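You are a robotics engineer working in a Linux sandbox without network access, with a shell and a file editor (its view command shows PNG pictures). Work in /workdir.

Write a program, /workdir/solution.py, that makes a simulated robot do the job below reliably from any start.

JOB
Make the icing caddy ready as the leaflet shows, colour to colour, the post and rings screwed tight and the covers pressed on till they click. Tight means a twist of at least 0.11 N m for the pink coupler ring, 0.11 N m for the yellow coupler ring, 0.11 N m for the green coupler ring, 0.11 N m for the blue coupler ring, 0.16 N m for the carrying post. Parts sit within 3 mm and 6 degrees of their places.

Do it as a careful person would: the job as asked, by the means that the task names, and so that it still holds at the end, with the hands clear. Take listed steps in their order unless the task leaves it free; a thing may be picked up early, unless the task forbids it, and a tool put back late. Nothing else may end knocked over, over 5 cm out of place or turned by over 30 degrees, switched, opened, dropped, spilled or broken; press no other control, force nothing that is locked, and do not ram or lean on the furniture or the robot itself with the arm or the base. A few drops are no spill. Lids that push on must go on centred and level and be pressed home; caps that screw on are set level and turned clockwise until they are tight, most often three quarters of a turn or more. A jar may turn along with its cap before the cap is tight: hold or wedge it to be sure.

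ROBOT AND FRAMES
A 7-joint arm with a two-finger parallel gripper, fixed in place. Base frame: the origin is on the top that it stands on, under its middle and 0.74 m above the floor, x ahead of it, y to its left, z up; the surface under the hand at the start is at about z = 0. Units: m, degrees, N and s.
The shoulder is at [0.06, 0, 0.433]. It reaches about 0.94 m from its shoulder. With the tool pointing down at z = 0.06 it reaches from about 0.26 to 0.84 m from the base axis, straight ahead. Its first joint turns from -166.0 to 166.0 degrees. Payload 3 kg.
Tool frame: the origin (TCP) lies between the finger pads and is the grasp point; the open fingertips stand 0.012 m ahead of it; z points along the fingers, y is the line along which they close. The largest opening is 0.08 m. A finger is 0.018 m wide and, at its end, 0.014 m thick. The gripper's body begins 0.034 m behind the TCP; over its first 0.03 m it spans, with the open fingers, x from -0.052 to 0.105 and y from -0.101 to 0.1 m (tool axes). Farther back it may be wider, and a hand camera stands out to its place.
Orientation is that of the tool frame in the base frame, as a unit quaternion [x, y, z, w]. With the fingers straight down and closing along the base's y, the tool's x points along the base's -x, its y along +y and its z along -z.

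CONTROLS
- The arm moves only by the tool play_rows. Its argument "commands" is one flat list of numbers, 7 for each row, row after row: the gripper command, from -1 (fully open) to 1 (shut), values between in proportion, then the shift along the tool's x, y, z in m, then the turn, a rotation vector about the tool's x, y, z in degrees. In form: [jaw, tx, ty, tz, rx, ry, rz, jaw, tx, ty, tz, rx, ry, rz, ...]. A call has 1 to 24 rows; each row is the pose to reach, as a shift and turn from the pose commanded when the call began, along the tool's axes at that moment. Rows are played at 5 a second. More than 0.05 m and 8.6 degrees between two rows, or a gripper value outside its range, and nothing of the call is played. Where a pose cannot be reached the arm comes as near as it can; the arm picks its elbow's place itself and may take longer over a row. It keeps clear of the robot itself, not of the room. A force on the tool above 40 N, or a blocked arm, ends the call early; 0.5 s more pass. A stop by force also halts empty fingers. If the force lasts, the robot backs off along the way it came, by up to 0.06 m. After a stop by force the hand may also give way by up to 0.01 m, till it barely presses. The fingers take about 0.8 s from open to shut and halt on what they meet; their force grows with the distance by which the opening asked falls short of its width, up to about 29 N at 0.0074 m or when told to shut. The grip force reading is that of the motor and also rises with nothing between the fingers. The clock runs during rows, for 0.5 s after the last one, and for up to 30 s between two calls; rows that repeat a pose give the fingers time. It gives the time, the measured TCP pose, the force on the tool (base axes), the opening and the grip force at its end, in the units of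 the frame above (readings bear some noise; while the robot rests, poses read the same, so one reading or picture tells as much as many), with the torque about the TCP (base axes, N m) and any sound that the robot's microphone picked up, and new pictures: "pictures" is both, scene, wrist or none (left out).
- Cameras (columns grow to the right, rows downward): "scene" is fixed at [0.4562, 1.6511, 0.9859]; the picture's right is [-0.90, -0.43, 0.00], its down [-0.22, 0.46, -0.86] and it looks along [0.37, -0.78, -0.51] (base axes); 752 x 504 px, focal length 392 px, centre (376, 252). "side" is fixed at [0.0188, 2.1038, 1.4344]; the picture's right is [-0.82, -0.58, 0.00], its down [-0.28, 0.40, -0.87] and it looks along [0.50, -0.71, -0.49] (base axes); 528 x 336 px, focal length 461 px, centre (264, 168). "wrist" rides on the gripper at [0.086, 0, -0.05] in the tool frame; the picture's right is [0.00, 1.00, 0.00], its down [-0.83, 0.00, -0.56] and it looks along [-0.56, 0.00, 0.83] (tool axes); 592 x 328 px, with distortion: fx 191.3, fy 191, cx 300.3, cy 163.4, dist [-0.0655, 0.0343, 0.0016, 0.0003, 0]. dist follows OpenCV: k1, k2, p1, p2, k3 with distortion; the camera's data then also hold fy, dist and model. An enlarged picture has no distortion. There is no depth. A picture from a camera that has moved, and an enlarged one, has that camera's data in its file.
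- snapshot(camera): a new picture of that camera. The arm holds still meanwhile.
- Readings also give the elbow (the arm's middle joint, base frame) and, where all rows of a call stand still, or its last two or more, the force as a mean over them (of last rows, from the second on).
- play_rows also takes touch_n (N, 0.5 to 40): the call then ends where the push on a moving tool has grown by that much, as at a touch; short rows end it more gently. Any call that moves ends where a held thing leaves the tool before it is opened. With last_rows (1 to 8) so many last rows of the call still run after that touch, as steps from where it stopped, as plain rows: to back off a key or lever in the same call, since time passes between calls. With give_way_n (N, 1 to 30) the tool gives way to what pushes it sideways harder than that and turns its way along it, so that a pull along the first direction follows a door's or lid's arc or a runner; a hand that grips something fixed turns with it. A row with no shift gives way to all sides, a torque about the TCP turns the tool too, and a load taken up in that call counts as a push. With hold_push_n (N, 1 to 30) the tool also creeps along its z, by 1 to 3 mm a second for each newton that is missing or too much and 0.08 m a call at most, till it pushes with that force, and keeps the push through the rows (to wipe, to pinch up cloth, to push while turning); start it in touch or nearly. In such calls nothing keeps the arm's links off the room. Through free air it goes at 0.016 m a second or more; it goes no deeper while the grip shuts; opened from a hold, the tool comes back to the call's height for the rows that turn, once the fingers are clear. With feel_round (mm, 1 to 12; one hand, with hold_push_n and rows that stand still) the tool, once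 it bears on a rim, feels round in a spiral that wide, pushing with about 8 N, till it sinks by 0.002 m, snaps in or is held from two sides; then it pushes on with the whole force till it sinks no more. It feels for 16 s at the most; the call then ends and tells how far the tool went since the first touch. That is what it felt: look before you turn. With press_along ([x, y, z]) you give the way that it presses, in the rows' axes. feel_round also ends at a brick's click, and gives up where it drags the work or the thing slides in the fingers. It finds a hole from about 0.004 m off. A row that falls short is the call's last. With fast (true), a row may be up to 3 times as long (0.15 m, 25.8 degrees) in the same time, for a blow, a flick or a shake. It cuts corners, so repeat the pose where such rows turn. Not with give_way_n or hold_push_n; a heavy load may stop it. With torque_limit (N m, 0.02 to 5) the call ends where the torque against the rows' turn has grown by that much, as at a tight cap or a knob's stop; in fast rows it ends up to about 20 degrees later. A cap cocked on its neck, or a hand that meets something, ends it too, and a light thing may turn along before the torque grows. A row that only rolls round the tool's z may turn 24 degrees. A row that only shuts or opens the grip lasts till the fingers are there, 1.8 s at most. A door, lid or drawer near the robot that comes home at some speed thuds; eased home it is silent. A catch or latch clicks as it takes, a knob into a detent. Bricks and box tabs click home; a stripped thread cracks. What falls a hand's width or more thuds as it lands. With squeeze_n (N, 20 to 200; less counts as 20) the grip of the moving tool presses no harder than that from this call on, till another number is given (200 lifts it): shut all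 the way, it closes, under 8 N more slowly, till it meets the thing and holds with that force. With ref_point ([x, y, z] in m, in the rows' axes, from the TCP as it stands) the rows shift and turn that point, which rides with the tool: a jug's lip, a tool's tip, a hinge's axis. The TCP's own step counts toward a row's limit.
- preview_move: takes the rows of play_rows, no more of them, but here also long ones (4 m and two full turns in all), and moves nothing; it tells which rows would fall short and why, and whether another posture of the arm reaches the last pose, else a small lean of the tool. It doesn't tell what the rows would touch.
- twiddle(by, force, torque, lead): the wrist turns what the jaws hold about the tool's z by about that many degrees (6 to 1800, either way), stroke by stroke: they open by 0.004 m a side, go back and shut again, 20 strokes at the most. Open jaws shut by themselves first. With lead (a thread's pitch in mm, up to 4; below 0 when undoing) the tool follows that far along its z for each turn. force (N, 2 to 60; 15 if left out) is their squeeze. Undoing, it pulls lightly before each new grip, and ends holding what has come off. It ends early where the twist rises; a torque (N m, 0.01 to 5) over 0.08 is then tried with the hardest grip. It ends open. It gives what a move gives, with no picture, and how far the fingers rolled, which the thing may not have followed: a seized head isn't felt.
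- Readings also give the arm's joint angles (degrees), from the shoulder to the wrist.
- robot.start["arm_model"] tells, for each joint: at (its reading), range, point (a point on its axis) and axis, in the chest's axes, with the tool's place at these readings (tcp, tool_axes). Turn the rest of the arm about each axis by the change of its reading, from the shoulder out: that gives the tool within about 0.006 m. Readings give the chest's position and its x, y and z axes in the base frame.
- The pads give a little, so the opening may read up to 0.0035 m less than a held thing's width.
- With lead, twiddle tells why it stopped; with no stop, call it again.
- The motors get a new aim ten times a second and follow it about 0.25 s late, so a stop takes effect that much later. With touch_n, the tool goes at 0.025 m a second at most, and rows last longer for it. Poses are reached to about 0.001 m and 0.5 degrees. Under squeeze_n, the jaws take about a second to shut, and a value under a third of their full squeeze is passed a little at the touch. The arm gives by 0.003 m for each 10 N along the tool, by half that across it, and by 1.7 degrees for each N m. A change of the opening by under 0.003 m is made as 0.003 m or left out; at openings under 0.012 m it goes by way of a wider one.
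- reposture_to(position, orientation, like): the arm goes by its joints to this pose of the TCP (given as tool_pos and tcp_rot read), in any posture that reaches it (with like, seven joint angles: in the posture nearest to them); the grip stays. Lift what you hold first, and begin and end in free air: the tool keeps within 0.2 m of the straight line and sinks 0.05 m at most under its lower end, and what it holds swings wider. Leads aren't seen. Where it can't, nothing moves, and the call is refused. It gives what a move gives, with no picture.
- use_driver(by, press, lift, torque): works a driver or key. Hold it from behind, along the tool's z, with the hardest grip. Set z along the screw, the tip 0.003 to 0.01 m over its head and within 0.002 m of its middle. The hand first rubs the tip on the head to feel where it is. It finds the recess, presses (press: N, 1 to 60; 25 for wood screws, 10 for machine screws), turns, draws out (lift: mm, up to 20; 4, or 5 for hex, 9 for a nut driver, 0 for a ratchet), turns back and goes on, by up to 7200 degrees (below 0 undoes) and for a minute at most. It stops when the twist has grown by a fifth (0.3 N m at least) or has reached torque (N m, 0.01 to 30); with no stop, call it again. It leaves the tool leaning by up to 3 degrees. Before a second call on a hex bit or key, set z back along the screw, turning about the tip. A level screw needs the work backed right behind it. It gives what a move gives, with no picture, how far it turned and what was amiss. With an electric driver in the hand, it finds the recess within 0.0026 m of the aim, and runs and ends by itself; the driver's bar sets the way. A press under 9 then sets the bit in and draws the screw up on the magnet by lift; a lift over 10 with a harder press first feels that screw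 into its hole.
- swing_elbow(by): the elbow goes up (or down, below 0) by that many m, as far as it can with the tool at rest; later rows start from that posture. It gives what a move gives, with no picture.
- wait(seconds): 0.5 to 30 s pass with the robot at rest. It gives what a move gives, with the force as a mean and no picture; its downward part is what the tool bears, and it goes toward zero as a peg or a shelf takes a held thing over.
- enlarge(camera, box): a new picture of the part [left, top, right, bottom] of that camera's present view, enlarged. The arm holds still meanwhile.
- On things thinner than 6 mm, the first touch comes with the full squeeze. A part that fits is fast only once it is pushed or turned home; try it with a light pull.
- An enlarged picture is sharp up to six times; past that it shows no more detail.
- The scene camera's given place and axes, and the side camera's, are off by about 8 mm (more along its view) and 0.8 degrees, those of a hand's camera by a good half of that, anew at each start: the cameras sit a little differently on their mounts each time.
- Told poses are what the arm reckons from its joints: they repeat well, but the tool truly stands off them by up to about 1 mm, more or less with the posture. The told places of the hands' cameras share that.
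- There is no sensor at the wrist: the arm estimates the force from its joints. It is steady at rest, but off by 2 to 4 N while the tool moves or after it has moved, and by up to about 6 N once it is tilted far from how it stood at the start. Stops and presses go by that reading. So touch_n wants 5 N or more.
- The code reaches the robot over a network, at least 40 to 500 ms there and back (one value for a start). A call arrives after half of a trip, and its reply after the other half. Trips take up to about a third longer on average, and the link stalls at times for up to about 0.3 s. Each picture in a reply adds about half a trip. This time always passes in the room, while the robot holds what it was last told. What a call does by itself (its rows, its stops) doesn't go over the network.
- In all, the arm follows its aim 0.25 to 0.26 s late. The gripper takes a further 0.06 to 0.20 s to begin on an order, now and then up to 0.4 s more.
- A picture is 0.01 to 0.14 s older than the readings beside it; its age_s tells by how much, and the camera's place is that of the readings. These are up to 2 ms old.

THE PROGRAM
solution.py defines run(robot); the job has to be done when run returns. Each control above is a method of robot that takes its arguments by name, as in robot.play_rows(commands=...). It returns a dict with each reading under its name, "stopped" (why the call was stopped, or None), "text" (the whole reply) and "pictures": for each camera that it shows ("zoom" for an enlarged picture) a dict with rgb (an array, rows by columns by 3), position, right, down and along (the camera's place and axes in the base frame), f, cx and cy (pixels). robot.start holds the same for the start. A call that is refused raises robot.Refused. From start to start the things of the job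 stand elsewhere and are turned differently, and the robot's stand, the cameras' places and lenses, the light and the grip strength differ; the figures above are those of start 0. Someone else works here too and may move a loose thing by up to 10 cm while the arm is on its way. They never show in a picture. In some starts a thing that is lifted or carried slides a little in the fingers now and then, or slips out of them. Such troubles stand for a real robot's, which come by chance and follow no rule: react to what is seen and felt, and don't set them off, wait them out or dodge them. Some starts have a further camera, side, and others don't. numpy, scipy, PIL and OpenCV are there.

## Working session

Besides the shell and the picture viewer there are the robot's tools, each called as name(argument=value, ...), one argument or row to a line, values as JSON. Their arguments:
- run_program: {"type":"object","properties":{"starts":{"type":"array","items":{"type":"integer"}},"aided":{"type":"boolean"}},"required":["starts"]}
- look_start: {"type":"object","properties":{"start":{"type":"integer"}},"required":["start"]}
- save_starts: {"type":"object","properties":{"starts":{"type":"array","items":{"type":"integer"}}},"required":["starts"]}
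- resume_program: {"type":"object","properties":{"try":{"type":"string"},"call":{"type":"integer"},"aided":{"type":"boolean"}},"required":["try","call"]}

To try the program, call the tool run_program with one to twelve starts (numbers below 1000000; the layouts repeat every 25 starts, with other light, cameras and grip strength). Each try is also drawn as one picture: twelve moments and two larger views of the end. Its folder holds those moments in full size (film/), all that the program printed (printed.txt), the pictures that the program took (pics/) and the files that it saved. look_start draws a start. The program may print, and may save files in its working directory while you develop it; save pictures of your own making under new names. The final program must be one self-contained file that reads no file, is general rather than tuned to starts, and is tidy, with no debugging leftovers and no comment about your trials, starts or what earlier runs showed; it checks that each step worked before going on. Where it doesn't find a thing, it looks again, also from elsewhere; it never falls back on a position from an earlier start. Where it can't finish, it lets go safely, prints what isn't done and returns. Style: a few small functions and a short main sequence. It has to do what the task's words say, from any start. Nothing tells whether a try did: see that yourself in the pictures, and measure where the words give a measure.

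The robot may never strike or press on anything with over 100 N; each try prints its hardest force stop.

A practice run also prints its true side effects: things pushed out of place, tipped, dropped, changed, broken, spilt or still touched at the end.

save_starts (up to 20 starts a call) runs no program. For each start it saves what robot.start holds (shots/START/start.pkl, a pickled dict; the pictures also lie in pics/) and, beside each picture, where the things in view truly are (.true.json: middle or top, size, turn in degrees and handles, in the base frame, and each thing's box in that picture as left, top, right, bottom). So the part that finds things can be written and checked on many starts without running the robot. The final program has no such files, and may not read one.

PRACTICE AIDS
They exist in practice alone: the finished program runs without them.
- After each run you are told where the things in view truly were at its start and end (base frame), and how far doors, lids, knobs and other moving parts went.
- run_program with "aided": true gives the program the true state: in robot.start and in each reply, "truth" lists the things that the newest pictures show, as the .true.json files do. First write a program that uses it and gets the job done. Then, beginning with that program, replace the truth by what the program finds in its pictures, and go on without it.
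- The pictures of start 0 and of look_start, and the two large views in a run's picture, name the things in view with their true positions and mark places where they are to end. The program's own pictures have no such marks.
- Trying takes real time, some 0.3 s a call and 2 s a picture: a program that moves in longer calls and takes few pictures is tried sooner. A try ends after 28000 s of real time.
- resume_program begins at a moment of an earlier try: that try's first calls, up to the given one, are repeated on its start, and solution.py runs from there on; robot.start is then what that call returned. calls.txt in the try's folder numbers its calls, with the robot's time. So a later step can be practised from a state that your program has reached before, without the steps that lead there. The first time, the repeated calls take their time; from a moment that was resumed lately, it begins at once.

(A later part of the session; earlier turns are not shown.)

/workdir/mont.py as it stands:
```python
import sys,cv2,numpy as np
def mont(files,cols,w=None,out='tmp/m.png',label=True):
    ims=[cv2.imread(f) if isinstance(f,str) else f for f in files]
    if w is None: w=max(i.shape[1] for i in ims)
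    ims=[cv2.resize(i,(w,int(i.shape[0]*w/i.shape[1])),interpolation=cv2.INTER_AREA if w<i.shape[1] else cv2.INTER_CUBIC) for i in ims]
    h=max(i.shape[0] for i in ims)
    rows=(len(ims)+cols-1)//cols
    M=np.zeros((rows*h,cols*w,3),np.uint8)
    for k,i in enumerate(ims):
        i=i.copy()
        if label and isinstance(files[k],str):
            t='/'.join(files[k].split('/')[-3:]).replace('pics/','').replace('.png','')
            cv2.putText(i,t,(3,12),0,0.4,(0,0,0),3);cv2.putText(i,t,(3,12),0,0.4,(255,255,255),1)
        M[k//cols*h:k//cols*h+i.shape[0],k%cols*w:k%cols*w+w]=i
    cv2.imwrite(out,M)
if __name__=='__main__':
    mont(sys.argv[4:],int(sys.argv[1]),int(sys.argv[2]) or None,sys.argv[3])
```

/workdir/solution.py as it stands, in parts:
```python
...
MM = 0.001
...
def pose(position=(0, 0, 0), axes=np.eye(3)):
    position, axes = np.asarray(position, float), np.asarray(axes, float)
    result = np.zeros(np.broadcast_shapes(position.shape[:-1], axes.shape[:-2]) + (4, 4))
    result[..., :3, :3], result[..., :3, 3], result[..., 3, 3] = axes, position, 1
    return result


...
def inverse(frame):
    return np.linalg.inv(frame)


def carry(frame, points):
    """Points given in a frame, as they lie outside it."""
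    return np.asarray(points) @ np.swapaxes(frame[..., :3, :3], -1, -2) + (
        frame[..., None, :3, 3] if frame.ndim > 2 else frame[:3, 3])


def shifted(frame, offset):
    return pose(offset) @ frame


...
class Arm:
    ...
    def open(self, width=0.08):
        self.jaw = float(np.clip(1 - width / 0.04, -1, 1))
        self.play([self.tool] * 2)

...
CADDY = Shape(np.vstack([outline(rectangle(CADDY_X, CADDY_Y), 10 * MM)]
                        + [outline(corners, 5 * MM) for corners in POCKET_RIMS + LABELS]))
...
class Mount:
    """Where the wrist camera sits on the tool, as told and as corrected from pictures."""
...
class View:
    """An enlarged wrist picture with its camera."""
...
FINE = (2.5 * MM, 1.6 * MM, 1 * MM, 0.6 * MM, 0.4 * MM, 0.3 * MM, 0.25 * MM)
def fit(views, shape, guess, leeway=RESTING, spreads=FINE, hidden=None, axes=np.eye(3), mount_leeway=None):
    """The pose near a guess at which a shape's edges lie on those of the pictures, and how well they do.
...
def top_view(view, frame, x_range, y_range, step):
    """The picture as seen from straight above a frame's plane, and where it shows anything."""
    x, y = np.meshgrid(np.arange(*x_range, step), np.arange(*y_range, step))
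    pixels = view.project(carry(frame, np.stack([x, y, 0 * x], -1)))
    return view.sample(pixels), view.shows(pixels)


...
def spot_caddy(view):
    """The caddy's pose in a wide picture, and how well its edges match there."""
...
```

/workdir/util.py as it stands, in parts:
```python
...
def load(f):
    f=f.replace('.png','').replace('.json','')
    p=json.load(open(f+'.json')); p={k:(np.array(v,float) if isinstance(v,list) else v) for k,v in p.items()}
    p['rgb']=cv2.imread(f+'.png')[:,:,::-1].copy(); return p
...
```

run_program(
  starts=[0,3,5,6,9,11],
  aided=true,
)

```text
start 0: the program ran to its end; ended at 84 s after 52 calls; force stops 0; side effects: none; picture: runs/006_start0/film.png
truly, at the start (base frame, m): pink icing bottle middle [0.823, 0.088, 0.065], turned -41.0 degrees; star piping tip middle [0.568, 0.435, 0.032], turned 21.0 degrees; yellow icing bottle middle [0.621, 0.047, 0.065], turned 122.0 degrees; star piping tip middle [0.6, 0.378, 0.032], turned -112.0 degrees; green icing bottle middle [0.728, 0.049, 0.065], turned -98.0 degrees; star piping tip middle [0.859, 0.221, 0.008], turned -45.0 degrees; blue icing bottle middle [0.55, 0.098, 0.065], turned -13.0 degrees; star piping tip middle [0.542, 0.474, 0.032], turned -160.0 degrees; pink coupler ring middle [0.439, 0.204, 0.023], turned 44.0 degrees; pink tip cover middle [0.471, 0.529, 0.028], turned -119.0 degrees; yellow coupler ring middle [0.24, 0.551, 0.023], turned -15.0 degrees; yellow tip cover middle [0.328, 0.337, 0.028], turned -72.0 degrees; green coupler ring middle [0.392, 0.646, 0.023], turned 88.0 degrees; green tip cover middle [0.392, 0.26, 0.028], turned -100.0 degrees; blue coupler ring middle [0.147, 0.44, 0.017], turned -48.0 degrees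; blue tip cover middle [0.255, 0.428, 0.028], turned -89.0 degrees
truly, at the end (base frame, m): pink icing bottle middle [0.823, 0.088, 0.065], turned -41.0 degrees; star piping tip middle [0.568, 0.435, 0.032], turned 21.0 degrees; yellow icing bottle middle [0.621, 0.047, 0.065], turned 122.0 degrees; star piping tip middle [0.6, 0.378, 0.032], turned -112.0 degrees; green icing bottle middle [0.728, 0.049, 0.065], turned -98.0 degrees; star piping tip middle [0.859, 0.221, 0.008], turned -45.0 degrees; blue icing bottle middle [0.55, 0.098, 0.065], turned -13.0 degrees; star piping tip middle [0.542, 0.474, 0.032], turned -160.0 degrees; pink coupler ring middle [0.439, 0.204, 0.023], turned 44.0 degrees; pink tip cover middle [0.471, 0.529, 0.028], turned -119.0 degrees; yellow coupler ring middle [0.24, 0.551, 0.023], turned -15.0 degrees; yellow tip cover middle [0.328, 0.337, 0.028], turned -72.0 degrees; green coupler ring middle [0.392, 0.646, 0.023], turned 88.0 degrees; green tip cover middle [0.392, 0.26, 0.028], turned -100.0 degrees; blue coupler ring middle [0.147, 0.44, 0.017], turned -48.0 degrees; blue tip cover middle [0.255, 0.428, 0.028], turned -89.0 degrees
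1. -0.  1.] off 0.0012 0.0014 dt 3.6 None
caddy [0.5069 0.2687 0.046 ] 134.82173658267237 0.7962851960762612
cal cost 4 [31. 22.  0. 95.  0. 84.  1.] [-0.  0.  0. -0.  0.  0. -0.] [-0. -0.  0.  0. -0. -0. -0.] off 0.0011 0.0017 dt 5.4 None
cal cost 41 [ 40.  54.  -0.  47.  -6.  87. -34.] [-1.  0.  2. -0. -2.  0.  0.] [-1.  0.  2. -0. -1.  0.  1.] off 0.0013 0.0015 dt 3.9 None
cal cost 9 [  25.    5.    0.  122.   -0.   53. -125.] [-2. -0.  2.  0. -0. -0.  0.] [-1. -0.  2.  0. -0. -0.  0.] off 0.0008 0.0004 dt 4.7 None
cal cost 8 [ 38.   0.   0. 128.  -0.  51.  99.] [-5.  0.  5. -0.  0. -0.  0.] [-5.  0.  5. -0.  0. -0.  0.] off 0.0003 0.0004 dt 7.8 None
cal cost 12 [  33.   10.    0.  116.   -0.   55. -192.] [-4. -0.  4.  0. -1. -0.  0.] [-4.  0.  4.  0. -1. -0.  1.] off 0.0007 0.0011 dt 9.4 None
cal cost 9 [ 30.  -8.   0. 137.   0.  51. -15.] [-4.  0.  4.  0.  1. -0. -0.] [-4. -0.  4.  0.  1. -0. -1.] off 0.0009 0.0014 dt 6.7 None
caddy [0.5052 0.2718 0.0469] 134.91382092203128 0.9264096478335142 mount [0.0043 0.0016 0.0008] [ 0.02 -0.13 -0.12]
survey cost 8 [   4.   30.   -0.   88.  -21.   50. -119.] [-0.  0.  0. -0. -0.  0.  0.] [-0.  0.  0. -0. -0.  0.  0.] off 0.0012 0.0011 dt 5.2 None
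survey cost 3 [  12.   18.   -0.  105.  -24.   47. -108.] [-2.  0.  2. -0. -1.  0.  1.] [-2. -0.  2.  0. -1. -0.  0.] off 0.0010 0.0019 dt 4.6 None
survey cost 2 [ 21.  10.  -0. 116. -26.  48. -98.] [ 0.  0. -0.  0.  0. -0. -0.] [ 0.  0. -0. -0.  0.  1.  0.] off 0.0013 0.0016 dt 4.4 None
survey cost 2 [ 31.   4.  -0. 123. -27.  51. -87.] [-5.  0.  5.  0. -0. -0.  0.] [-5.  0.  5. -0. -1.  1.  0.] off 0.0016 0.0017 dt 4.4 None
survey cost 2 [ 43.   2.  -0. 125. -26.  55. -77.] [-11.   0.  11.  -0.  -0.   0.   0.] [-10.  -0.  11.   0.  -1.  -0.   1.] off 0.0012 0.0018 dt 4.4 None
survey cost 3 [ 55.   4.  -0. 122. -24.  61. -67.] [-3. -0.  3.  0. -1. -0.  1.] [-3.  0.  3. -0.  0. -0. -0.] off 0.0013 0.0019 dt 3.1 None
survey cost 2 [ 66.   9.  -0. 114. -21.  66. -58.] [-0.  0.  0. -0.  0.  0. -0.] [-0.  0.  0. -0.  0.  0. -0.] off 0.0006 0.0009 dt 3.1 None
survey cost 2 [ 76.  17.  -0. 102. -19.  73. -51.] [-5.  0.  5. -0. -1.  0.  1.] [-4.  0.  5. -0. -2.  0.  1.] off 0.0016 0.0018 dt 4.4 None
survey cost 3 [ 84.  29.  -0.  84. -16.  81. -46.] [-3.  0.  4. -0. -2.  0.  1.] [-3.  0.  4. -0. -2.  1.  1.] off 0.0014 0.0010 dt 3.1 None
survey cost 4 [ 91.  50.  -0.  49. -14.  97. -44.] [-1.  1.  2. -1. -1.  1.  0.] [-1.  0.  2. -1. -1.  1.  1.] off 0.0008 0.0009 dt 3.5 None

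start 3: the program ran to its end; ended at 81 s after 52 calls; force stops 0; side effects: none; picture: runs/006_start3/film.png
truly, at the start (base frame, m): pink icing bottle middle [0.629, 0.088, 0.065], turned 106.0 degrees; star piping tip middle [0.571, 0.225, 0.032], turned -132.0 degrees; yellow icing bottle middle [0.469, 0.177, 0.065], turned -25.0 degrees; star piping tip middle [0.527, 0.361, 0.032], turned -34.0 degrees; green icing bottle middle [0.528, 0.126, 0.065], turned -127.0 degrees; star piping tip middle [0.514, 0.558, 0.008], turned -38.0 degrees; blue icing bottle middle [0.728, 0.23, 0.065], turned -90.0 degrees; star piping tip middle [0.368, 0.3, 0.032], turned -2.0 degrees; pink coupler ring middle [0.151, 0.606, 0.023], turned 60.0 degrees; pink tip cover middle [0.251, 0.762, 0.028], turned 160.0 degrees; yellow coupler ring middle [0.18, 0.665, 0.023], turned -30.0 degrees; yellow tip cover middle [0.208, 0.733, 0.028], turned -33.0 degrees; green coupler ring middle [0.237, 0.402, 0.023], turned 175.0 degrees; green tip cover middle [0.484, 0.602, 0.014], turned 43.0 degrees; blue coupler ring middle [0.091, 0.511, 0.018], turned 124.0 degrees; blue tip cover middle [0.179, 0.444, 0.027], turned -96.0 degrees
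truly, at the end (base frame, m): pink icing bottle middle [0.629, 0.088, 0.065], turned 106.0 degrees; star piping tip middle [0.571, 0.225, 0.032], turned -132.0 degrees; yellow icing bottle middle [0.469, 0.177, 0.065], turned -25.0 degrees; star piping tip middle [0.527, 0.361, 0.032], turned -34.0 degrees; green icing bottle middle [0.528, 0.126, 0.065], turned -127.0 degrees; star piping tip middle [0.514, 0.558, 0.008], turned -38.0 degrees; blue icing bottle middle [0.728, 0.23, 0.065], turned -90.0 degrees; star piping tip middle [0.368, 0.3, 0.032], turned -2.0 degrees; pink coupler ring middle [0.151, 0.606, 0.023], turned 60.0 degrees; pink tip cover middle [0.251, 0.762, 0.028], turned 160.0 degrees; yellow coupler ring middle [0.18, 0.665, 0.023], turned -30.0 degrees; yellow tip cover middle [0.208, 0.733, 0.028], turned -33.0 degrees; green coupler ring middle [0.237, 0.402, 0.023], turned 175.0 degrees; green tip cover middle [0.484, 0.602, 0.014], turned 43.0 degrees; blue coupler ring middle [0.091, 0.511, 0.018], turned 124.0 degrees; blue tip cover middle [0.179, 0.444, 0.027], turned -96.0 degrees
 1.] [-3.  0.  4. -0. -1.  0.  1.] off 0.0008 0.0004 dt 4.2 None
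caddy [0.3583 0.4193 0.046 ] 134.8347150852216 0.7714748876924818
cal cost 4 [53. 21.  0. 97.  3. 83.  7.] [-0. -0.  0.  0. -0. -0.  0.] [-0.  0.  0. -0. -0.  0. -0.] off 0.0009 0.0016 dt 5.4 None
cal cost 41 [47. 54.  0. 48.  5. 87. 32.] [ 0.  0. -1. -0.  1.  0. -0.] [ 0.  0. -1. -1.  1.  0.  0.] off 0.0016 0.0017 dt 3.8 None
cal cost 10 [  47.    0.    0.  129.    0.   51. -103.] [-4.  0.  4. -0. -0.  0.  0.] [-4.  0.  4. -0. -0.  0.  0.] off 0.0005 0.0006 dt 5.5 None
cal cost 18 [ 60.   7.   0. 120.   0.  53. 105.] [-8. -0.  8.  0. -1. -0.  1.] [-8. -0.  8.  0. -1. -0.  1.] off 0.0007 0.0007 dt 7.3 None
cal cost 9 [  54.    9.    0.  117.    0.   54. -171.] [-7.  0.  7. -0. -1.  0.  1.] [-7.  0.  7. -0. -1.  0.  1.] off 0.0007 0.0007 dt 8.9 None
cal cost 10 [ 55.  -9.   0. 138.   0.  51.  11.] [-4. -0.  4.  0.  1. -0. -1.] [-5.  0.  4. -0.  1. -0. -0.] off 0.0012 0.0017 dt 6.7 None
caddy [0.363  0.413  0.0478] 134.99617117276998 0.901837454198406 mount [-0.0019 -0.0043 -0.0059] [-0.08 -0.1  -0.15]
survey cost 8 [  19.   11.   -0.  115.  -26.   48. -100.] [ 2.  0. -2.  0.  1. -0. -0.] [ 2. -0. -2.  0.  0. -0. -0.] off 0.0007 0.0005 dt 5.1 None
survey cost 2 [ 29.   5.  -0. 122. -27.  50. -89.] [-3. -0.  3.  0. -0. -0.  0.] [-3.  0.  3. -0. -0. -0.  0.] off 0.0008 0.0010 dt 2.9 None
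survey cost 2 [ 41.   2.  -0. 125. -26.  54. -78.] [-9. -0.  9.  0. -0.  0.  0.] [-9. -0.  9.  0. -0.  0.  0.] off 0.0007 0.0006 dt 4.2 None
survey cost 2 [ 53.   3.  -0. 123. -24.  60. -68.] [ 0. -0. -0.  0. -0. -0.  0.] [ 0. -0. -0.  0. -0. -0.  0.] off 0.0007 0.0010 dt 2.9 None
survey cost 2 [ 64.   8.  -0. 116. -22.  65. -60.] [ 0. -0. -1.  0.  0. -0. -0.] [ 1. -0. -0.  0.  0. -0.  0.] off 0.0014 0.0020 dt 4.3 None
survey cost 2 [ 75.  15.  -0. 105. -19.  71. -52.] [-4.  0.  5. -0. -1.  0.  1.] [-4.  0.  5.  0. -1.  0.  1.] off 0.0007 0.0006 dt 2.8 None
survey cost 3 [ 83.  27.  -0.  88. -17.  79. -47.] [-2.  0.  3. -0. -1.  0.  1.] [-2.  0.  3. -0. -1.  0.  1.] off 0.0006 0.0006 dt 3.0 None
survey cost 3 [ 90.  44.  -0.  59. -15.  92. -44.] [ 0.  0. -0. -0. -0.  0. -0.] [-0. -0.  0.  0.  0. -0. -0.] off 0.0008 0.0009 dt 3.4 None
survey cost 20 [ 82.  23.   0. 102.  36.  42. 103.] [-1. -0.  1. -0. -0. -0.  0.] [-1. -0.  1.  0. -1. -1.  1.] off 0.0008 0.0016 dt 5.9 None
survey cost 24 [ 89.  36.   0.  83.  31.  44. 115.] [ 2.  0. -2. -0.  1.  1. -0.] [ 1.  0. -2. -0.  1.  1. -1.] off 0.0011 0.0013 dt 3.1 None

start 5: the program ran to its end; ended at 87 s after 52 calls; force stops 0; side effects: none; picture: runs/006_start5/film.png
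truly, at the start (base frame, m): pink icing bottle middle [0.492, -0.556, 0.065], turned 29.0 degrees; star piping tip middle [0.457, -0.35, 0.032], turned -21.0 degrees; yellow icing bottle middle [0.718, -0.313, 0.065], turned 56.0 degrees; star piping tip middle [0.48, -0.165, 0.032], turned -108.0 degrees; green icing bottle middle [0.355, -0.456, 0.022], turned 146.0 degrees; star piping tip middle [0.469, -0.238, 0.032], turned -56.0 degrees; blue icing bottle middle [0.697, -0.393, 0.065], turned -71.0 degrees; star piping tip middle [0.634, -0.083, 0.032], turned 32.0 degrees; pink coupler ring middle [0.425, 0.098, 0.017], turned 161.0 degrees; pink tip cover middle [0.635, 0.086, 0.028], turned -177.0 degrees; yellow coupler ring middle [0.567, 0.11, 0.023], turned -67.0 degrees; yellow tip cover middle [0.774, -0.112, 0.014], turned -24.0 degrees; green coupler ring middle [0.734, 0.011, 0.023], turned 69.0 degrees; green tip cover middle [0.45, -0.023, 0.028], turned 134.0 degrees; blue coupler ring middle [0.641, 0.191, 0.023], turned 140.0 degrees; blue tip cover middle [0.781, 0.174, 0.014], turned -39.0 degrees
truly, at the end (base frame, m): pink icing bottle middle [0.492, -0.556, 0.065], turned 29.0 degrees; star piping tip middle [0.457, -0.35, 0.032], turned -21.0 degrees; yellow icing bottle middle [0.718, -0.313, 0.065], turned 56.0 degrees; star piping tip middle [0.48, -0.165, 0.032], turned -108.0 degrees; green icing bottle middle [0.355, -0.456, 0.022], turned 146.0 degrees; star piping tip middle [0.469, -0.238, 0.032], turned -56.0 degrees; blue icing bottle middle [0.697, -0.393, 0.065], turned -71.0 degrees; star piping tip middle [0.634, -0.083, 0.032], turned 32.0 degrees; pink coupler ring middle [0.425, 0.098, 0.017], turned 161.0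 degrees; pink tip cover middle [0.635, 0.086, 0.028], turned -177.0 degrees; yellow coupler ring middle [0.567, 0.11, 0.023], turned -67.0 degrees; yellow tip cover middle [0.774, -0.112, 0.014], turned -24.0 degrees; green coupler ring middle [0.734, 0.011, 0.023], turned 69.0 degrees; green tip cover middle [0.45, -0.023, 0.028], turned 134.0 degrees; blue coupler ring middle [0.641, 0.191, 0.023], turned 140.0 degrees; blue tip cover middle [0.781, 0.174, 0.014], turned -39.0 degrees
 None
caddy [ 0.5452 -0.1699  0.046 ] 89.61052151088784 0.7622596044102441
cal cost 4 [-19.  21.  -0.  97.  -1.  83.  -3.] [ 1. -0. -1.  0.  0.  0. -0.] [ 1.  0. -1. -0.  0.  0. -0.] off 0.0013 0.0013 dt 5.9 None
cal cost 32 [ -7.  59.  -0.  40. -13.  98. -37.] [-0. -0.  0.  1. -0. -0.  0.] [-0.  1.  0. -1. -0.  1.  0.] off 0.0008 0.0011 dt 4.6 None
cal cost 10 [ -25.    5.   -0.  122.   -0.   53. -130.] [-1.  0.  1. -0.  0.  0. -0.] [-1. -0.  1.  0. -0. -0.  0.] off 0.0014 0.0018 dt 5.3 None
cal cost 8 [-12.  -2.  -0. 131.  -0.  51.  94.] [-3. -0.  3.  0. -0. -0.  0.] [-3. -0.  3.  0.  1. -0. -0.] off 0.0009 0.0013 dt 8.3 None
cal cost 15 [ -15.    8.   -0.  118.   -0.   54. -180.] [ 0.  0.  0.  0. -0. -0.  0.] [ 0. -0.  0.  0. -0. -0.  0.] off 0.0009 0.0009 dt 9.3 None
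cal cost 9 [-21.  -9.  -0. 138.  -0.  51. -21.] [ 3. -0. -3.  0. -0. -0.  0.] [ 3. -0. -3. -0. -1.  0.  1.] off 0.0007 0.0008 dt 6.7 None
caddy [ 0.5499 -0.1638  0.047 ] 90.05393112186556 0.9323542135065991 mount [-0.002   0.0005  0.0099] [-0.06  0.1  -0.46]
survey cost 8 [ -44.   33.   -0.   83.  -20.   51. -123.] [ 1. -0. -1.  0.  1. -1. -0.] [ 1.  0. -1. -0.  1.  0. -0.] off 0.0008 0.0007 dt 5.7 None
survey cost 3 [ -37.   20.   -0.  103.  -23.   47. -112.] [ 1. -0. -1.  0.  0.  0. -0.] [ 1. -0. -1.  0.  0. -0. -0.] off 0.0012 0.0012 dt 3.6 None
survey cost 2 [ -29.   11.   -0.  116.  -26.   46. -102.] [-1. -0.  1.  0. -0. -0.  0.] [-1.  0.  1. -0. -0.  1. -0.] off 0.0008 0.0017 dt 3.6 None
survey cost 2 [-19.   4.  -0. 124. -27.  49. -91.] [-5. -0.  5. -0. -0.  0.  0.] [-5.  0.  5. -0. -0.  0.  0.] off 0.0010 0.0013 dt 3.5 None
survey cost 2 [ -7.   0.  -0. 128. -27.  53. -80.] [-11.   0.  11.  -0.   0.   0.  -0.] [-11.  -0.  11.   0.  -0.  -0.   0.] off 0.0015 0.0020 dt 4.8 None
survey cost 3 [  6.   0.  -0. 127. -25.  58. -70.] [-16.   0.  16.  -0.   0.   0.   0.] [-16.  -0.  16.   0.   0.  -0.  -0.] off 0.0010 0.0016 dt 3.6 None
survey cost 3 [ 18.   4.  -0. 121. -22.  64. -60.] [-4.  0.  4.  0. -0.  0.  0.] [-4.  0.  4. -0. -0.  0.  0.] off 0.0010 0.0011 dt 3.9 None
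survey cost 3 [ 28.  11.  -0. 111. -20.  70. -53.] [-2. -0.  1.  0. -0. -0.  0.] [-1. -0.  2.  0. -0.  0.  0.] off 0.0018 0.0021 dt 4.9 None
survey cost 3 [ 37.  22.  -0.  95. -17.  77. -47.] [-1.  0.  1. -0. -0.  0.  0.] [-1. -0.  1.  0. -0. -0.  0.] off 0.0013 0.0013 dt 3.4 None
survey cost 3 [ 44.  37.  -0.  71. -15.  87. -42.] [-1.  0.  1. -0. -0.  0.  0.] [-1.  0.  1. -0. -0.  0.  0.] off 0.0007 0.0005 dt 3.7 None

start 6: the program ran to its end; ended at 68 s after 49 calls; force stops 0; side effects: none; picture: runs/006_start6/film.png
truly, at the start (base frame, m): pink icing bottle middle [0.712, 0.58, 0.065], turned 28.0 degrees; star piping tip middle [0.2, 0.683, 0.032], turned 121.0 degrees; yellow icing bottle middle [0.776, 0.302, 0.022], turned -82.0 degrees; star piping tip middle [0.752, 0.492, 0.032], turned -102.0 degrees; green icing bottle middle [0.685, 0.393, 0.065], turned 0.0 degrees; star piping tip middle [0.124, 0.635, 0.032], turned 73.0 degrees; blue icing bottle middle [0.679, 0.483, 0.065], turned -132.0 degrees; star piping tip middle [0.424, 0.398, 0.032], turned -18.0 degrees; pink coupler ring middle [-0.008, 0.495, 0.023], turned -72.0 degrees; pink tip cover middle [0.003, 0.557, 0.028], turned 73.0 degrees; yellow coupler ring middle [0.009, 0.695, 0.017], turned 139.0 degrees; yellow tip cover middle [0.103, 0.582, 0.028], turned -107.0 degrees; green coupler ring middle [0.28, 0.658, 0.023], turned 164.0 degrees; green tip cover middle [0.292, 0.431, 0.028], turned -44.0 degrees; blue coupler ring middle [0.094, 0.467, 0.023], turned -86.0 degrees; blue tip cover middle [0.38, 0.667, 0.028], turned -66.0 degrees
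truly, at the end (base frame, m): pink icing bottle middle [0.712, 0.58, 0.065], turned 28.0 degrees; star piping tip middle [0.2, 0.683, 0.032], turned 121.0 degrees; yellow icing bottle middle [0.776, 0.302, 0.022], turned -82.0 degrees; star piping tip middle [0.752, 0.492, 0.032], turned -102.0 degrees; green icing bottle middle [0.685, 0.393, 0.065], turned 0.0 degrees; star piping tip middle [0.124, 0.635, 0.032], turned 73.0 degrees; blue icing bottle middle [0.679, 0.483, 0.065], turned -132.0 degrees; star piping tip middle [0.424, 0.398, 0.032], turned -18.0 degrees; pink coupler ring middle [-0.008, 0.495, 0.023], turned -72.0 degrees; pink tip cover middle [0.003, 0.557, 0.028], turned 73.0 degrees; yellow coupler ring middle [0.009, 0.695, 0.017], turned 139.0 degrees; yellow tip cover middle [0.103, 0.582, 0.028], turned -107.0 degrees; green coupler ring middle [0.28, 0.658, 0.023], turned 164.0 degrees; green tip cover middle [0.292, 0.431, 0.028], turned -44.0 degrees; blue coupler ring middle [0.094, 0.467, 0.023], turned -86.0 degrees; blue tip cover middle [0.38, 0.667, 0.028], turned -66.0 degrees
wide cost 13 [ 70.  26.   0.  68.   2. 114.   5.] [-3. -0.  5.  0. -2. -0.  1.] [-3.  0.  5. -0. -2. -0.  1.] off 0.0011 0.0016 dt 3.9 None
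caddy [0.3566 0.4937 0.046 ] -179.72335401466913 0.7776959679523441
cal cost 3 [59. 33.  0. 78. -0. 90. -1.] [-1.  0.  1. -0. -1.  0.  0.] [-1.  0.  1.  0. -0.  0.  0.] off 0.0009 0.0006 dt 4.7 None
cal cost 51 [ 71.  56.   0.  43.   0.  81. -49.] [-1.  0.  2. -1. -2.  0.  1.] [-1. -0.  2.  0. -2. -0.  1.] off 0.0014 0.0016 dt 3.4 None
cal cost 8 [  55.   17.    0.  106.    0.   57. -141.] [-4. -0.  4.  0. -1. -0.  1.] [-3.  0.  4. -0. -1.  1.  1.] off 0.0014 0.0024 dt 4.3 None
cal cost 9 [ 66.   6.   0. 121.   0.  53.  80.] [ 3. -0. -4.  0.  0. -0. -0.] [ 3. -0. -4.  0.  0. -0. -0.] off 0.0007 0.0011 dt 7.3 None
cal cost 16 [  64.   16.    0.  107.    0.   57. -191.] [-4.  0.  4. -0. -2.  0.  1.] [-4.  0.  4. -0. -2.  0.  1.] off 0.0006 0.0008 dt 8.5 None
cal cost 9 [ 56.   2.   0. 125.   0.  53. -34.] [ 5. -0. -5.  0.  0. -0. -0.] [ 5. -0. -5.  0.  0. -0. -0.] off 0.0009 0.0011 dt 5.9 None
caddy [0.3642 0.4988 0.0461] -179.93438328536007 0.9263721708092252 mount [-0.0023  0.0034 -0.0009] [-0.36 -0.23  0.01]
survey unreachable
survey cost 8 [  45.   39.   -0.   74.  -18.   53. -126.] [-2.  0.  3. -0. -2.  1.  1.] [-2.  0.  3. -0. -2.  1.  1.] off 0.0005 0.0007 dt 4.6 None
survey cost 3 [  51.   25.   -0.   97.  -22.   47. -116.] [-2.  0.  2. -0. -1.  0.  1.] [-2. -0.  2.  0. -1.  0.  0.] off 0.0008 0.0011 dt 2.8 None
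survey cost 3 [  59.   14.   -0.  111.  -25.   46. -105.] [-5.  0.  5. -0. -2.  0.  1.] [-5.  0.  5. -0. -2.  1.  1.] off 0.0015 0.0016 dt 4.1 None
survey cost 2 [ 69.   7.  -0. 121. -27.  48. -94.] [ 1. -0. -1. -0. -0.  0.  0.] [ 1.  0. -1. -0.  1. -0. -1.] off 0.0014 0.0018 dt 2.5 None
survey cost 2 [ 80.   2.  -0. 126. -27.  51. -84.] [-5.  0.  5.  0. -0. -0. -0.] [-5.  0.  5. -0. -0.  0.  0.] off 0.0013 0.0013 dt 2.5 None
survey cost 2 [ 92.   1.  -0. 126. -25.  56. -73.] [-13.   0.  13.  -0.  -0.   0.   0.] [-13.  -0.  13.   0.  -0.  -0.  -0.] off 0.0012 0.0010 dt 4.0 None
survey cost 3 [104.   4.  -0. 122. -23.  62. -64.] [-2. -0.  3.  0. -0.  0.  0.] [-3. -0.  3. -0.  0. -0.  0.] off 0.0012 0.0016 dt 2.8 None
survey cost 2 [115.  10.  -0. 113. -21.  68. -55.] [-3. -0.  4.  0. -1.  0.  0.] [-3.  0.  4. -0. -1.  0.  1.] off 0.0007 0.0015 dt 2.6 None
survey cost 3 [125.  20.  -0.  99. -18.  75. -49.] [-3.  0.  4. -0. -1.  0.  1.] [-4. -0.  4.  0. -1.  0.  1.] off 0.0006 0.0009 dt 2.5 None

start 9: the program ran to its end; ended at 75 s after 52 calls; force stops 0; side effects: none; picture: runs/006_start9/film.png
truly, at the start (base frame, m): pink icing bottle middle [0.671, 0.012, 0.065], turned -154.0 degrees; star piping tip middle [0.701, 0.279, 0.032], turned -64.0 degrees; yellow icing bottle middle [0.748, 0.107, 0.065], turned 24.0 degrees; star piping tip middle [0.557, 0.088, 0.032], turned -150.0 degrees; green icing bottle middle [0.892, 0.068, 0.065], turned 48.0 degrees; star piping tip middle [0.786, 0.21, 0.032], turned -14.0 degrees; blue icing bottle middle [0.915, -0.11, 0.022], turned 165.0 degrees; star piping tip middle [0.716, 0.196, 0.032], turned -90.0 degrees; pink coupler ring middle [0.29, 0.397, 0.023], turned -121.0 degrees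; pink tip cover middle [0.375, 0.421, 0.028], turned 27.0 degrees; yellow coupler ring middle [0.523, 0.507, 0.023], turned 117.0 degrees; yellow tip cover middle [0.39, 0.285, 0.028], turned -172.0 degrees; green coupler ring middle [0.285, 0.489, 0.023], turned -81.0 degrees; green tip cover middle [0.333, 0.548, 0.028], turned -81.0 degrees; blue coupler ring middle [0.337, 0.346, 0.023], turned 171.0 degrees; blue tip cover middle [0.657, 0.346, 0.028], turned 109.0 degrees
truly, at the end (base frame, m): pink icing bottle middle [0.671, 0.012, 0.065], turned -154.0 degrees; star piping tip middle [0.701, 0.279, 0.032], turned -64.0 degrees; yellow icing bottle middle [0.748, 0.107, 0.065], turned 24.0 degrees; star piping tip middle [0.557, 0.088, 0.032], turned -150.0 degrees; green icing bottle middle [0.892, 0.068, 0.065], turned 48.0 degrees; star piping tip middle [0.786, 0.21, 0.032], turned -14.0 degrees; blue icing bottle middle [0.915, -0.11, 0.022], turned 165.0 degrees; star piping tip middle [0.716, 0.196, 0.032], turned -90.0 degrees; pink coupler ring middle [0.29, 0.397, 0.023], turned -121.0 degrees; pink tip cover middle [0.375, 0.421, 0.028], turned 27.0 degrees; yellow coupler ring middle [0.523, 0.507, 0.023], turned 117.0 degrees; yellow tip cover middle [0.39, 0.285, 0.028], turned -172.0 degrees; green coupler ring middle [0.285, 0.489, 0.023], turned -81.0 degrees; green tip cover middle [0.333, 0.548, 0.028], turned -81.0 degrees; blue coupler ring middle [0.337, 0.346, 0.023], turned 171.0 degrees; blue tip cover middle [0.657, 0.346, 0.028], turned 109.0 degrees
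] off 0.0009 0.0010 dt 3.9 None
caddy [0.5407 0.2383 0.046 ] 135.01953875763354 0.7771731812748852
cal cost 3 [27. 25.  0. 91. -1. 85. -3.] [-0.  0.  0. -0. -0.  0.  0.] [-0.  0.  0. -0. -0.  0.  0.] off 0.0007 0.0011 dt 5.0 None
cal cost 42 [ 37.  60.  -0.  38.  -6.  91. -38.] [-1.  0.  3. -0. -3.  0.  1.] [-1.  0.  3. -0. -3.  0.  1.] off 0.0006 0.0007 dt 3.8 None
cal cost 9 [  21.    8.    0.  118.    0.   54. -129.] [-3.  0.  3.  0. -1. -0.  0.] [-3.  0.  3. -0. -1. -0.  1.] off 0.0007 0.0016 dt 4.6 None
cal cost 8 [ 34.   2.   0. 126.   0.  52.  94.] [-3. -0.  3.  0. -0. -0. -0.] [-3. -0.  3.  0. -0. -0.  0.] off 0.0007 0.0010 dt 7.5 None
cal cost 15 [  30.   11.    0.  113.    0.   55. -180.] [-5.  0.  6. -0. -2.  0.  1.] [-5. -0.  6.  0. -1. -0.  1.] off 0.0013 0.0015 dt 8.7 None
cal cost 9 [ 25.  -5.   0. 134.   0.  52. -20.] [-1.  0.  1. -0.  0.  0. -0.] [-1.  0.  1. -0.  0.  0. -0.] off 0.0008 0.0008 dt 6.1 None
caddy [0.5405 0.2356 0.0466] 135.01503302245132 0.9277867130625493 mount [ 0.0019 -0.0012 -0.0043] [ 0.08 -0.21 -0.05]
survey cost 8 [   1.   37.   -0.   77.  -19.   53. -124.] [-1.  0.  1. -0. -1.  0.  1.] [-1. -0.  1.  0. -1. -1.  0.] off 0.0011 0.0015 dt 5.0 None
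survey cost 3 [   8.   23.   -0.   98.  -23.   48. -113.] [-2.  0.  2. -0. -1.  0.  0.] [-2.  0.  2. -0. -1.  0.  1.] off 0.0009 0.0009 dt 3.0 None
survey cost 2 [  16.   14.   -0.  112.  -25.   47. -103.] [-4.  0.  4. -0. -1.  1.  1.] [-4.  0.  4. -0. -1.  0.  1.] off 0.0013 0.0009 dt 4.2 None
survey cost 2 [ 26.   7.  -0. 120. -27.  49. -92.] [-1. -0.  1.  0. -0. -0.  0.] [-1.  0.  1. -0. -0.  0.  1.] off 0.0012 0.0012 dt 2.6 None
survey cost 2 [ 38.   3.  -0. 124. -26.  53. -81.] [-7.  0.  7. -0. -0.  0. -0.] [-7. -0.  7.  0. -0. -0.  0.] off 0.0015 0.0017 dt 4.1 None
survey cost 2 [ 50.   3.  -0. 124. -25.  58. -71.] [-13.   0.  13.   0.  -1.   0.   0.] [-13.  -0.  13.   0.  -1.   0.   0.] off 0.0007 0.0015 dt 2.8 None
survey cost 3 [ 61.   6.  -0. 119. -23.  63. -62.] [-2. -0.  2.  0. -0. -0.  0.] [-2. -0.  2.  0. -0. -0.  0.] off 0.0008 0.0010 dt 3.0 None
survey cost 2 [ 72.  13.  -0. 109. -20.  69. -54.] [-2. -0.  2. -0. -1.  0.  0.] [-2. -0.  3.  0. -1.  0.  0.] off 0.0009 0.0005 dt 2.6 None
survey cost 3 [ 81.  23.  -0.  94. -17.  77. -48.] [-2. -0.  2. -0. -1.  0.  0.] [-2. -0.  2.  0. -1.  0.  0.] off 0.0006 0.0006 dt 2.9 None
survey cost 3 [ 88.  38.  -0.  69. -15.  87. -44.] [-2. -0.  3.  0. -2.  0.  1.] [-2.  0.  3. -0. -1.  0.  1.] off 0.0009 0.0009 dt 3.1 None

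start 11: the program crashed; ended at 56 s after 47 calls; force stops 0; side effects: none; picture: runs/006_start11/film.png
truly, at the start (base frame, m): pink icing bottle middle [0.707, 0.494, 0.065], turned -123.0 degrees; star piping tip middle [0.399, 0.45, 0.032], turned -40.0 degrees; yellow icing bottle middle [0.49, 0.267, 0.065], turned -57.0 degrees; star piping tip middle [0.627, 0.47, 0.032], turned 72.0 degrees; green icing bottle middle [0.862, 0.272, 0.022], turned -75.0 degrees; star piping tip middle [0.138, 0.461, 0.032], turned -71.0 degrees; blue icing bottle middle [0.613, 0.358, 0.065], turned -94.0 degrees; star piping tip middle [0.552, 0.518, 0.032], turned -87.0 degrees; pink coupler ring middle [-0.03, 0.482, 0.023], turned -33.0 degrees; pink tip cover middle [0.03, 0.513, 0.028], turned -140.0 degrees; yellow coupler ring middle [0.092, 0.263, 0.023], turned -92.0 degrees; yellow tip cover middle [0.092, 0.523, 0.027], turned 15.0 degrees; green coupler ring middle [0.337, 0.499, 0.023], turned -129.0 degrees; green tip cover middle [0.161, 0.271, 0.028], turned -138.0 degrees; blue coupler ring middle [0.237, 0.255, 0.023], turned 178.0 degrees; blue tip cover middle [0.399, 0.511, 0.028], turned -62.0 degrees
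truly, at the end (base frame, m): pink icing bottle middle [0.707, 0.494, 0.065], turned -123.0 degrees; star piping tip middle [0.399, 0.45, 0.032], turned -40.0 degrees; yellow icing bottle middle [0.49, 0.267, 0.065], turned -57.0 degrees; star piping tip middle [0.627, 0.47, 0.032], turned 72.0 degrees; green icing bottle middle [0.862, 0.272, 0.022], turned -75.0 degrees; star piping tip middle [0.138, 0.461, 0.032], turned -71.0 degrees; blue icing bottle middle [0.613, 0.358, 0.065], turned -94.0 degrees; star piping tip middle [0.552, 0.518, 0.032], turned -87.0 degrees; pink coupler ring middle [-0.03, 0.482, 0.023], turned -33.0 degrees; pink tip cover middle [0.03, 0.513, 0.028], turned -140.0 degrees; yellow coupler ring middle [0.092, 0.263, 0.023], turned -92.0 degrees; yellow tip cover middle [0.092, 0.523, 0.027], turned 15.0 degrees; green coupler ring middle [0.337, 0.499, 0.023], turned -129.0 degrees; green tip cover middle [0.161, 0.271, 0.028], turned -138.0 degrees; blue coupler ring middle [0.237, 0.255, 0.023], turned 178.0 degrees; blue tip cover middle [0.399, 0.511, 0.028], turned -62.0 degrees
84 0.0474] -179.9663674940541 0.9335946867122985 mount [-0.0011 -0.0014  0.0053] [0.13 0.47 0.19]
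survey cost 9 [  30.   38.   -0.   77.  -14.   48. -142.] [-3.  0.  4.  0. -3.  0.  1.] [-3.  0.  4. -0. -3.  1.  2.] off 0.0015 0.0019 dt 4.5 None
survey cost 3 [  35.   20.   -0.  104.  -19.   40. -133.] [-1.  0.  2. -0. -1.  0.  1.] [-2.  0.  2. -0. -1.  0.  0.] off 0.0007 0.0010 dt 2.8 None
survey cost 3 [  41.    7.   -0.  123.  -23.   37. -122.] [-4.  0.  4. -0. -1.  0.  0.] [-4.  0.  4. -0. -1.  1.  1.] off 0.0012 0.0011 dt 2.4 None
survey cost 3 [  49.   -5.   -0.  137.  -27.   37. -111.] [-8. -0.  8. -0.  1. -0. -0.] [-8. -0.  8.  0.  1. -0. -1.] off 0.0009 0.0017 dt 2.4 None
survey cost 3 [ 61. -16.  -0. 147. -28.  42. -99.] [-1. -0.  1.  0.  0. -0. -1.] [-2.  0.  2. -0.  1. -0. -0.] off 0.0011 0.0009 dt 2.5 None
survey cost 3 [ 76. -23.  -0. 153. -28.  49. -86.] [-1. -0.  2. -0.  1. -0. -0.] [-2.  0.  1. -0.  1. -0. -0.] off 0.0011 0.0012 dt 2.4 None
survey cost 2 [ 93. -25.  -0. 153. -26.  56. -72.] [-2. -0.  2.  0.  1. -0. -0.] [-2. -0.  2.  0.  1. -0. -1.] off 0.0011 0.0012 dt 2.4 None
survey cost 3 [110. -20.  -0. 148. -23.  62. -58.] [-3. -0.  3.  0.  1. -0. -1.] [-3. -0.  3.  0.  1. -0. -1.] off 0.0014 0.0012 dt 2.5 None
Traceback (most recent call last):
  File "solution.py", line 606, in run
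    go('survey', carry(caddy, [x, -0.03, -0.03]), Z, 0.44, [yaw, yaw + 180], 2.6, tilts=(-30, -21, -10))
    ~~^^^^^^^^^^^^^^^^^^^^^^^^^^^^^^^^^^^^^^^^^^^^^^^^^^^^^^^^^^^^^^^^^^^^^^^^^^^^^^^^^^^^^^^^^^^^^^^^^^
  File "solution.py", line 592, in go
    arm.swing(T, q); e1 = arm.off(T); d1=(arm.joints - q).round(0); arm.move(T)
    ~~~~~~~~~^^^^^^
  File "solution.py", line 209, in swing
    self.read(self.robot.reposture_to(position=goal[:3, 3].tolist(), orientation=orientation.tolist(),
              ~~~~~~~~~~~~~~~~~~~~~~~^^^^^^^^^^^^^^^^^^^^^^^^^^^^^^^^^^^^^^^^^^^^^^^^^^^^^^^^^^^^^^^^^
Refused: it found no way there; nothing moved
```

```bash
cd /workdir; ls runs; for d in $(ls -d runs/* | tail -6); do grep -E 'caddy|unreach|Error' $d/printed.txt; done; cat $d/printed.txt | cut -c1-200
```

```text
002_start1
003_start0
004_start0
005_start0
006_start0
006_start11
006_start3
006_start5
006_start6
006_start9
caddy [0.5069 0.2687 0.046 ] 134.82173658267237 0.7962851960762612
caddy [0.5052 0.2718 0.0469] 134.91382092203128 0.9264096478335142 mount [0.0043 0.0016 0.0008] [ 0.02 -0.13 -0.12]
caddy [0.3717 0.3473 0.046 ] 179.91989663658134 0.7572122484124615
caddy [0.3655 0.3484 0.0474] -179.9663674940541 0.9335946867122985 mount [-0.0011 -0.0014  0.0053] [0.13 0.47 0.19]
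    go('survey', carry(caddy, [x, -0.03, -0.03]), Z, 0.44, [yaw, yaw + 180], 2.6, tilts=(-30, -21, -10))
caddy [0.3583 0.4193 0.046 ] 134.8347150852216 0.7714748876924818
caddy [0.363  0.413  0.0478] 134.99617117276998 0.901837454198406 mount [-0.0019 -0.0043 -0.0059] [-0.08 -0.1  -0.15]
caddy [ 0.5452 -0.1699  0.046 ] 89.61052151088784 0.7622596044102441
caddy [ 0.5499 -0.1638  0.047 ] 90.05393112186556 0.9323542135065991 mount [-0.002   0.0005  0.0099] [-0.06  0.1  -0.46]
caddy [0.3566 0.4937 0.046 ] -179.72335401466913 0.7776959679523441
caddy [0.3642 0.4988 0.0461] -179.93438328536007 0.9263721708092252 mount [-0.0023  0.0034 -0.0009] [-0.36 -0.23  0.01]
survey unreachable
caddy [0.5407 0.2383 0.046 ] 135.01953875763354 0.7771731812748852
caddy [0.5405 0.2356 0.0466] 135.01503302245132 0.9277867130625493 mount [ 0.0019 -0.0012 -0.0043] [ 0.08 -0.21 -0.05]
wide cost 12 [ 50.  21.   0.  75.   2. 112.   4.] [-2. -0.  2.  0. -1. -0.  1.] [-2.  0.  2.  0. -1. -0.  0.] off 0.0009 0.0010 dt 3.9 None
caddy [0.5407 0.2383 0.046 ] 135.01953875763354 0.7771731812748852
cal cost 3 [27. 25.  0. 91. -1. 85. -3.] [-0.  0.  0. -0. -0.  0.  0.] [-0.  0.  0. -0. -0.  0.  0.] off 0.0007 0.0011 dt 5.0 None
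cal cost 42 [ 37.  60.  -0.  38.  -6.  91. -38.] [-1.  0.  3. -0. -3.  0.  1.] [-1.  0.  3. -0. -3.  0.  1.] off 0.0006 0.0007 dt 3.8 None
cal cost 9 [  21.    8.    0.  118.    0.   54. -129.] [-3.  0.  3.  0. -1. -0.  0.] [-3.  0.  3. -0. -1. -0.  1.] off 0.0007 0.0016 dt 4.6 None
cal cost 8 [ 34.   2.   0. 126.   0.  52.  94.] [-3. -0.  3.  0. -0. -0. -0.] [-3. -0.  3.  0. -0. -0.  0.] off 0.0007 0.0010 dt 7.5 None
cal cost 15 [  30.   11.    0.  113.    0.   55. -180.] [-5.  0.  6. -0. -2.  0.  1.] [-5. -0.  6.  0. -1. -0.  1.] off 0.0013 0.0015 dt 8.7 None
cal cost 9 [ 25.  -5.   0. 134.   0.  52. -20.] [-1.  0.  1. -0.  0.  0. -0.] [-1.  0.  1. -0.  0.  0. -0.] off 0.0008 0.0008 dt 6.1 None
caddy [0.5405 0.2356 0.0466] 135.01503302245132 0.9277867130625493 mount [ 0.0019 -0.0012 -0.0043] [ 0.08 -0.21 -0.05]
survey cost 8 [   1.   37.   -0.   77.  -19.   53. -124.] [-1.  0.  1. -0. -1.  0.  1.] [-1. -0.  1.  0. -1. -1.  0.] off 0.0011 0.0015 dt 5.0 None
survey cost 3 [   8.   23.   -0.   98.  -23.   48. -113.] [-2.  0.  2. -0. -1.  0.  0.] [-2.  0.  2. -0. -1.  0.  1.] off 0.0009 0.0009 dt 3.0 None
survey cost 2 [  16.   14.   -0.  112.  -25.   47. -103.] [-4.  0.  4. -0. -1.  1.  1.] [-4.  0.  4. -0. -1.  0.  1.] off 0.0013 0.0009 dt 4.2 None
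survey cost 2 [ 26.   7.  -0. 120. -27.  49. -92.] [-1. -0.  1.  0. -0. -0.  0.] [-1.  0.  1. -0. -0.  0.  1.] off 0.0012 0.0012 dt 2.6 None
survey cost 2 [ 38.   3.  -0. 124. -26.  53. -81.] [-7.  0.  7. -0. -0.  0. -0.] [-7. -0.  7.  0. -0. -0.  0.] off 0.0015 0.0017 dt 4.1 None
survey cost 2 [ 50.   3.  -0. 124. -25.  58. -71.] [-13.   0.  13.   0.  -1.   0.   0.] [-13.  -0.  13.   0.  -1.   0.   0.] off 0.0007 0.0015 dt 2.8 None
survey cost 3 [ 61.   6.  -0. 119. -23.  63. -62.] [-2. -0.  2.  0. -0. -0.  0.] [-2. -0.  2.  0. -0. -0.  0.] off 0.0008 0.0010 dt 3.0 None
survey cost 2 [ 72.  13.  -0. 109. -20.  69. -54.] [-2. -0.  2. -0. -1.  0.  0.] [-2. -0.  3.  0. -1.  0.  0.] off 0.0009 0.0005 dt 2.6 None
survey cost 3 [ 81.  23.  -0.  94. -17.  77. -48.] [-2. -0.  2. -0. -1.  0.  0.] [-2. -0.  2.  0. -1.  0.  0.] off 0.0006 0.0006 dt 2.9 None
survey cost 3 [ 88.  38.  -0.  69. -15.  87. -44.] [-2. -0.  3.  0. -2.  0.  1.] [-2.  0.  3. -0. -1.  0.  1.] off 0.0009 0.0009 dt 3.1 None
```

```bash
cd /workdir
cat > data.py <<'EOF'
from solution import *
import pickle
np.set_printoptions(precision=4,suppress=True,linewidth=160)
def load_run(d):
    pic,tp,tr,log=pickle.load(open(d+'/log.pkl','rb'))
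    m=Mount(pic,pose(tp,Rotation.from_quat(tr).as_matrix()))
    V={}; truth={}
    for tag,p,w,q,t in log:
        V.setdefault(tag,[]).append(View(p,m,w))
        for x in t or []: truth[(x['name'],tuple(x['centre']))]=x
    c,_=spot_caddy(V['wide'][0])
    c,q=fit(V['cal'],CADDY,c,(0.02,0.02,0.005,0.05,0.05,10),(8*MM,6*MM,4*MM)+FINE,mount_leeway=(0.005,)*3+(0.5,)*3)
    return m,V,c,list(truth.values())
def bgr(v): return np.clip(v.rgb[:,:,::-1],0,255).astype(np.uint8).copy()
EOF
python3 - <<'EOF'
from data import *
from mont import mont
ims=[];w=[]
for s in (0,3,5,6,9):
    m,V,c,T=load_run(f'runs/006_start{s}')
    pickle.dump((m,V,c,T),open(f'tmp/r{s}.pkl','wb'))
    lev=shifted(c,Z*(0.014-c[2,3])); acc=None; best=None
    for v in V['survey']:
        im,sh=top_view(v,lev,(-0.6,0.65),(-0.28,0.24),0.0014)
        x=np.arange(-0.6,0.65,0.0014); d=np.abs(x-carry(inverse(c),v.eye)[0])[None]+np.where(sh,0,9)
        if acc is None: acc=im*0;best=d*0+5
        k=d<best; acc[k]=im[k]; best[k]=d[k]
    ims.append(acc[::-1,:,::-1].astype(np.uint8)); w.append(bgr(V['wide'][0]))
mont(ims+[np.hstack(w[:2])],2,893,'tmp/m.png')
EOF
```

```text
(no output)
```

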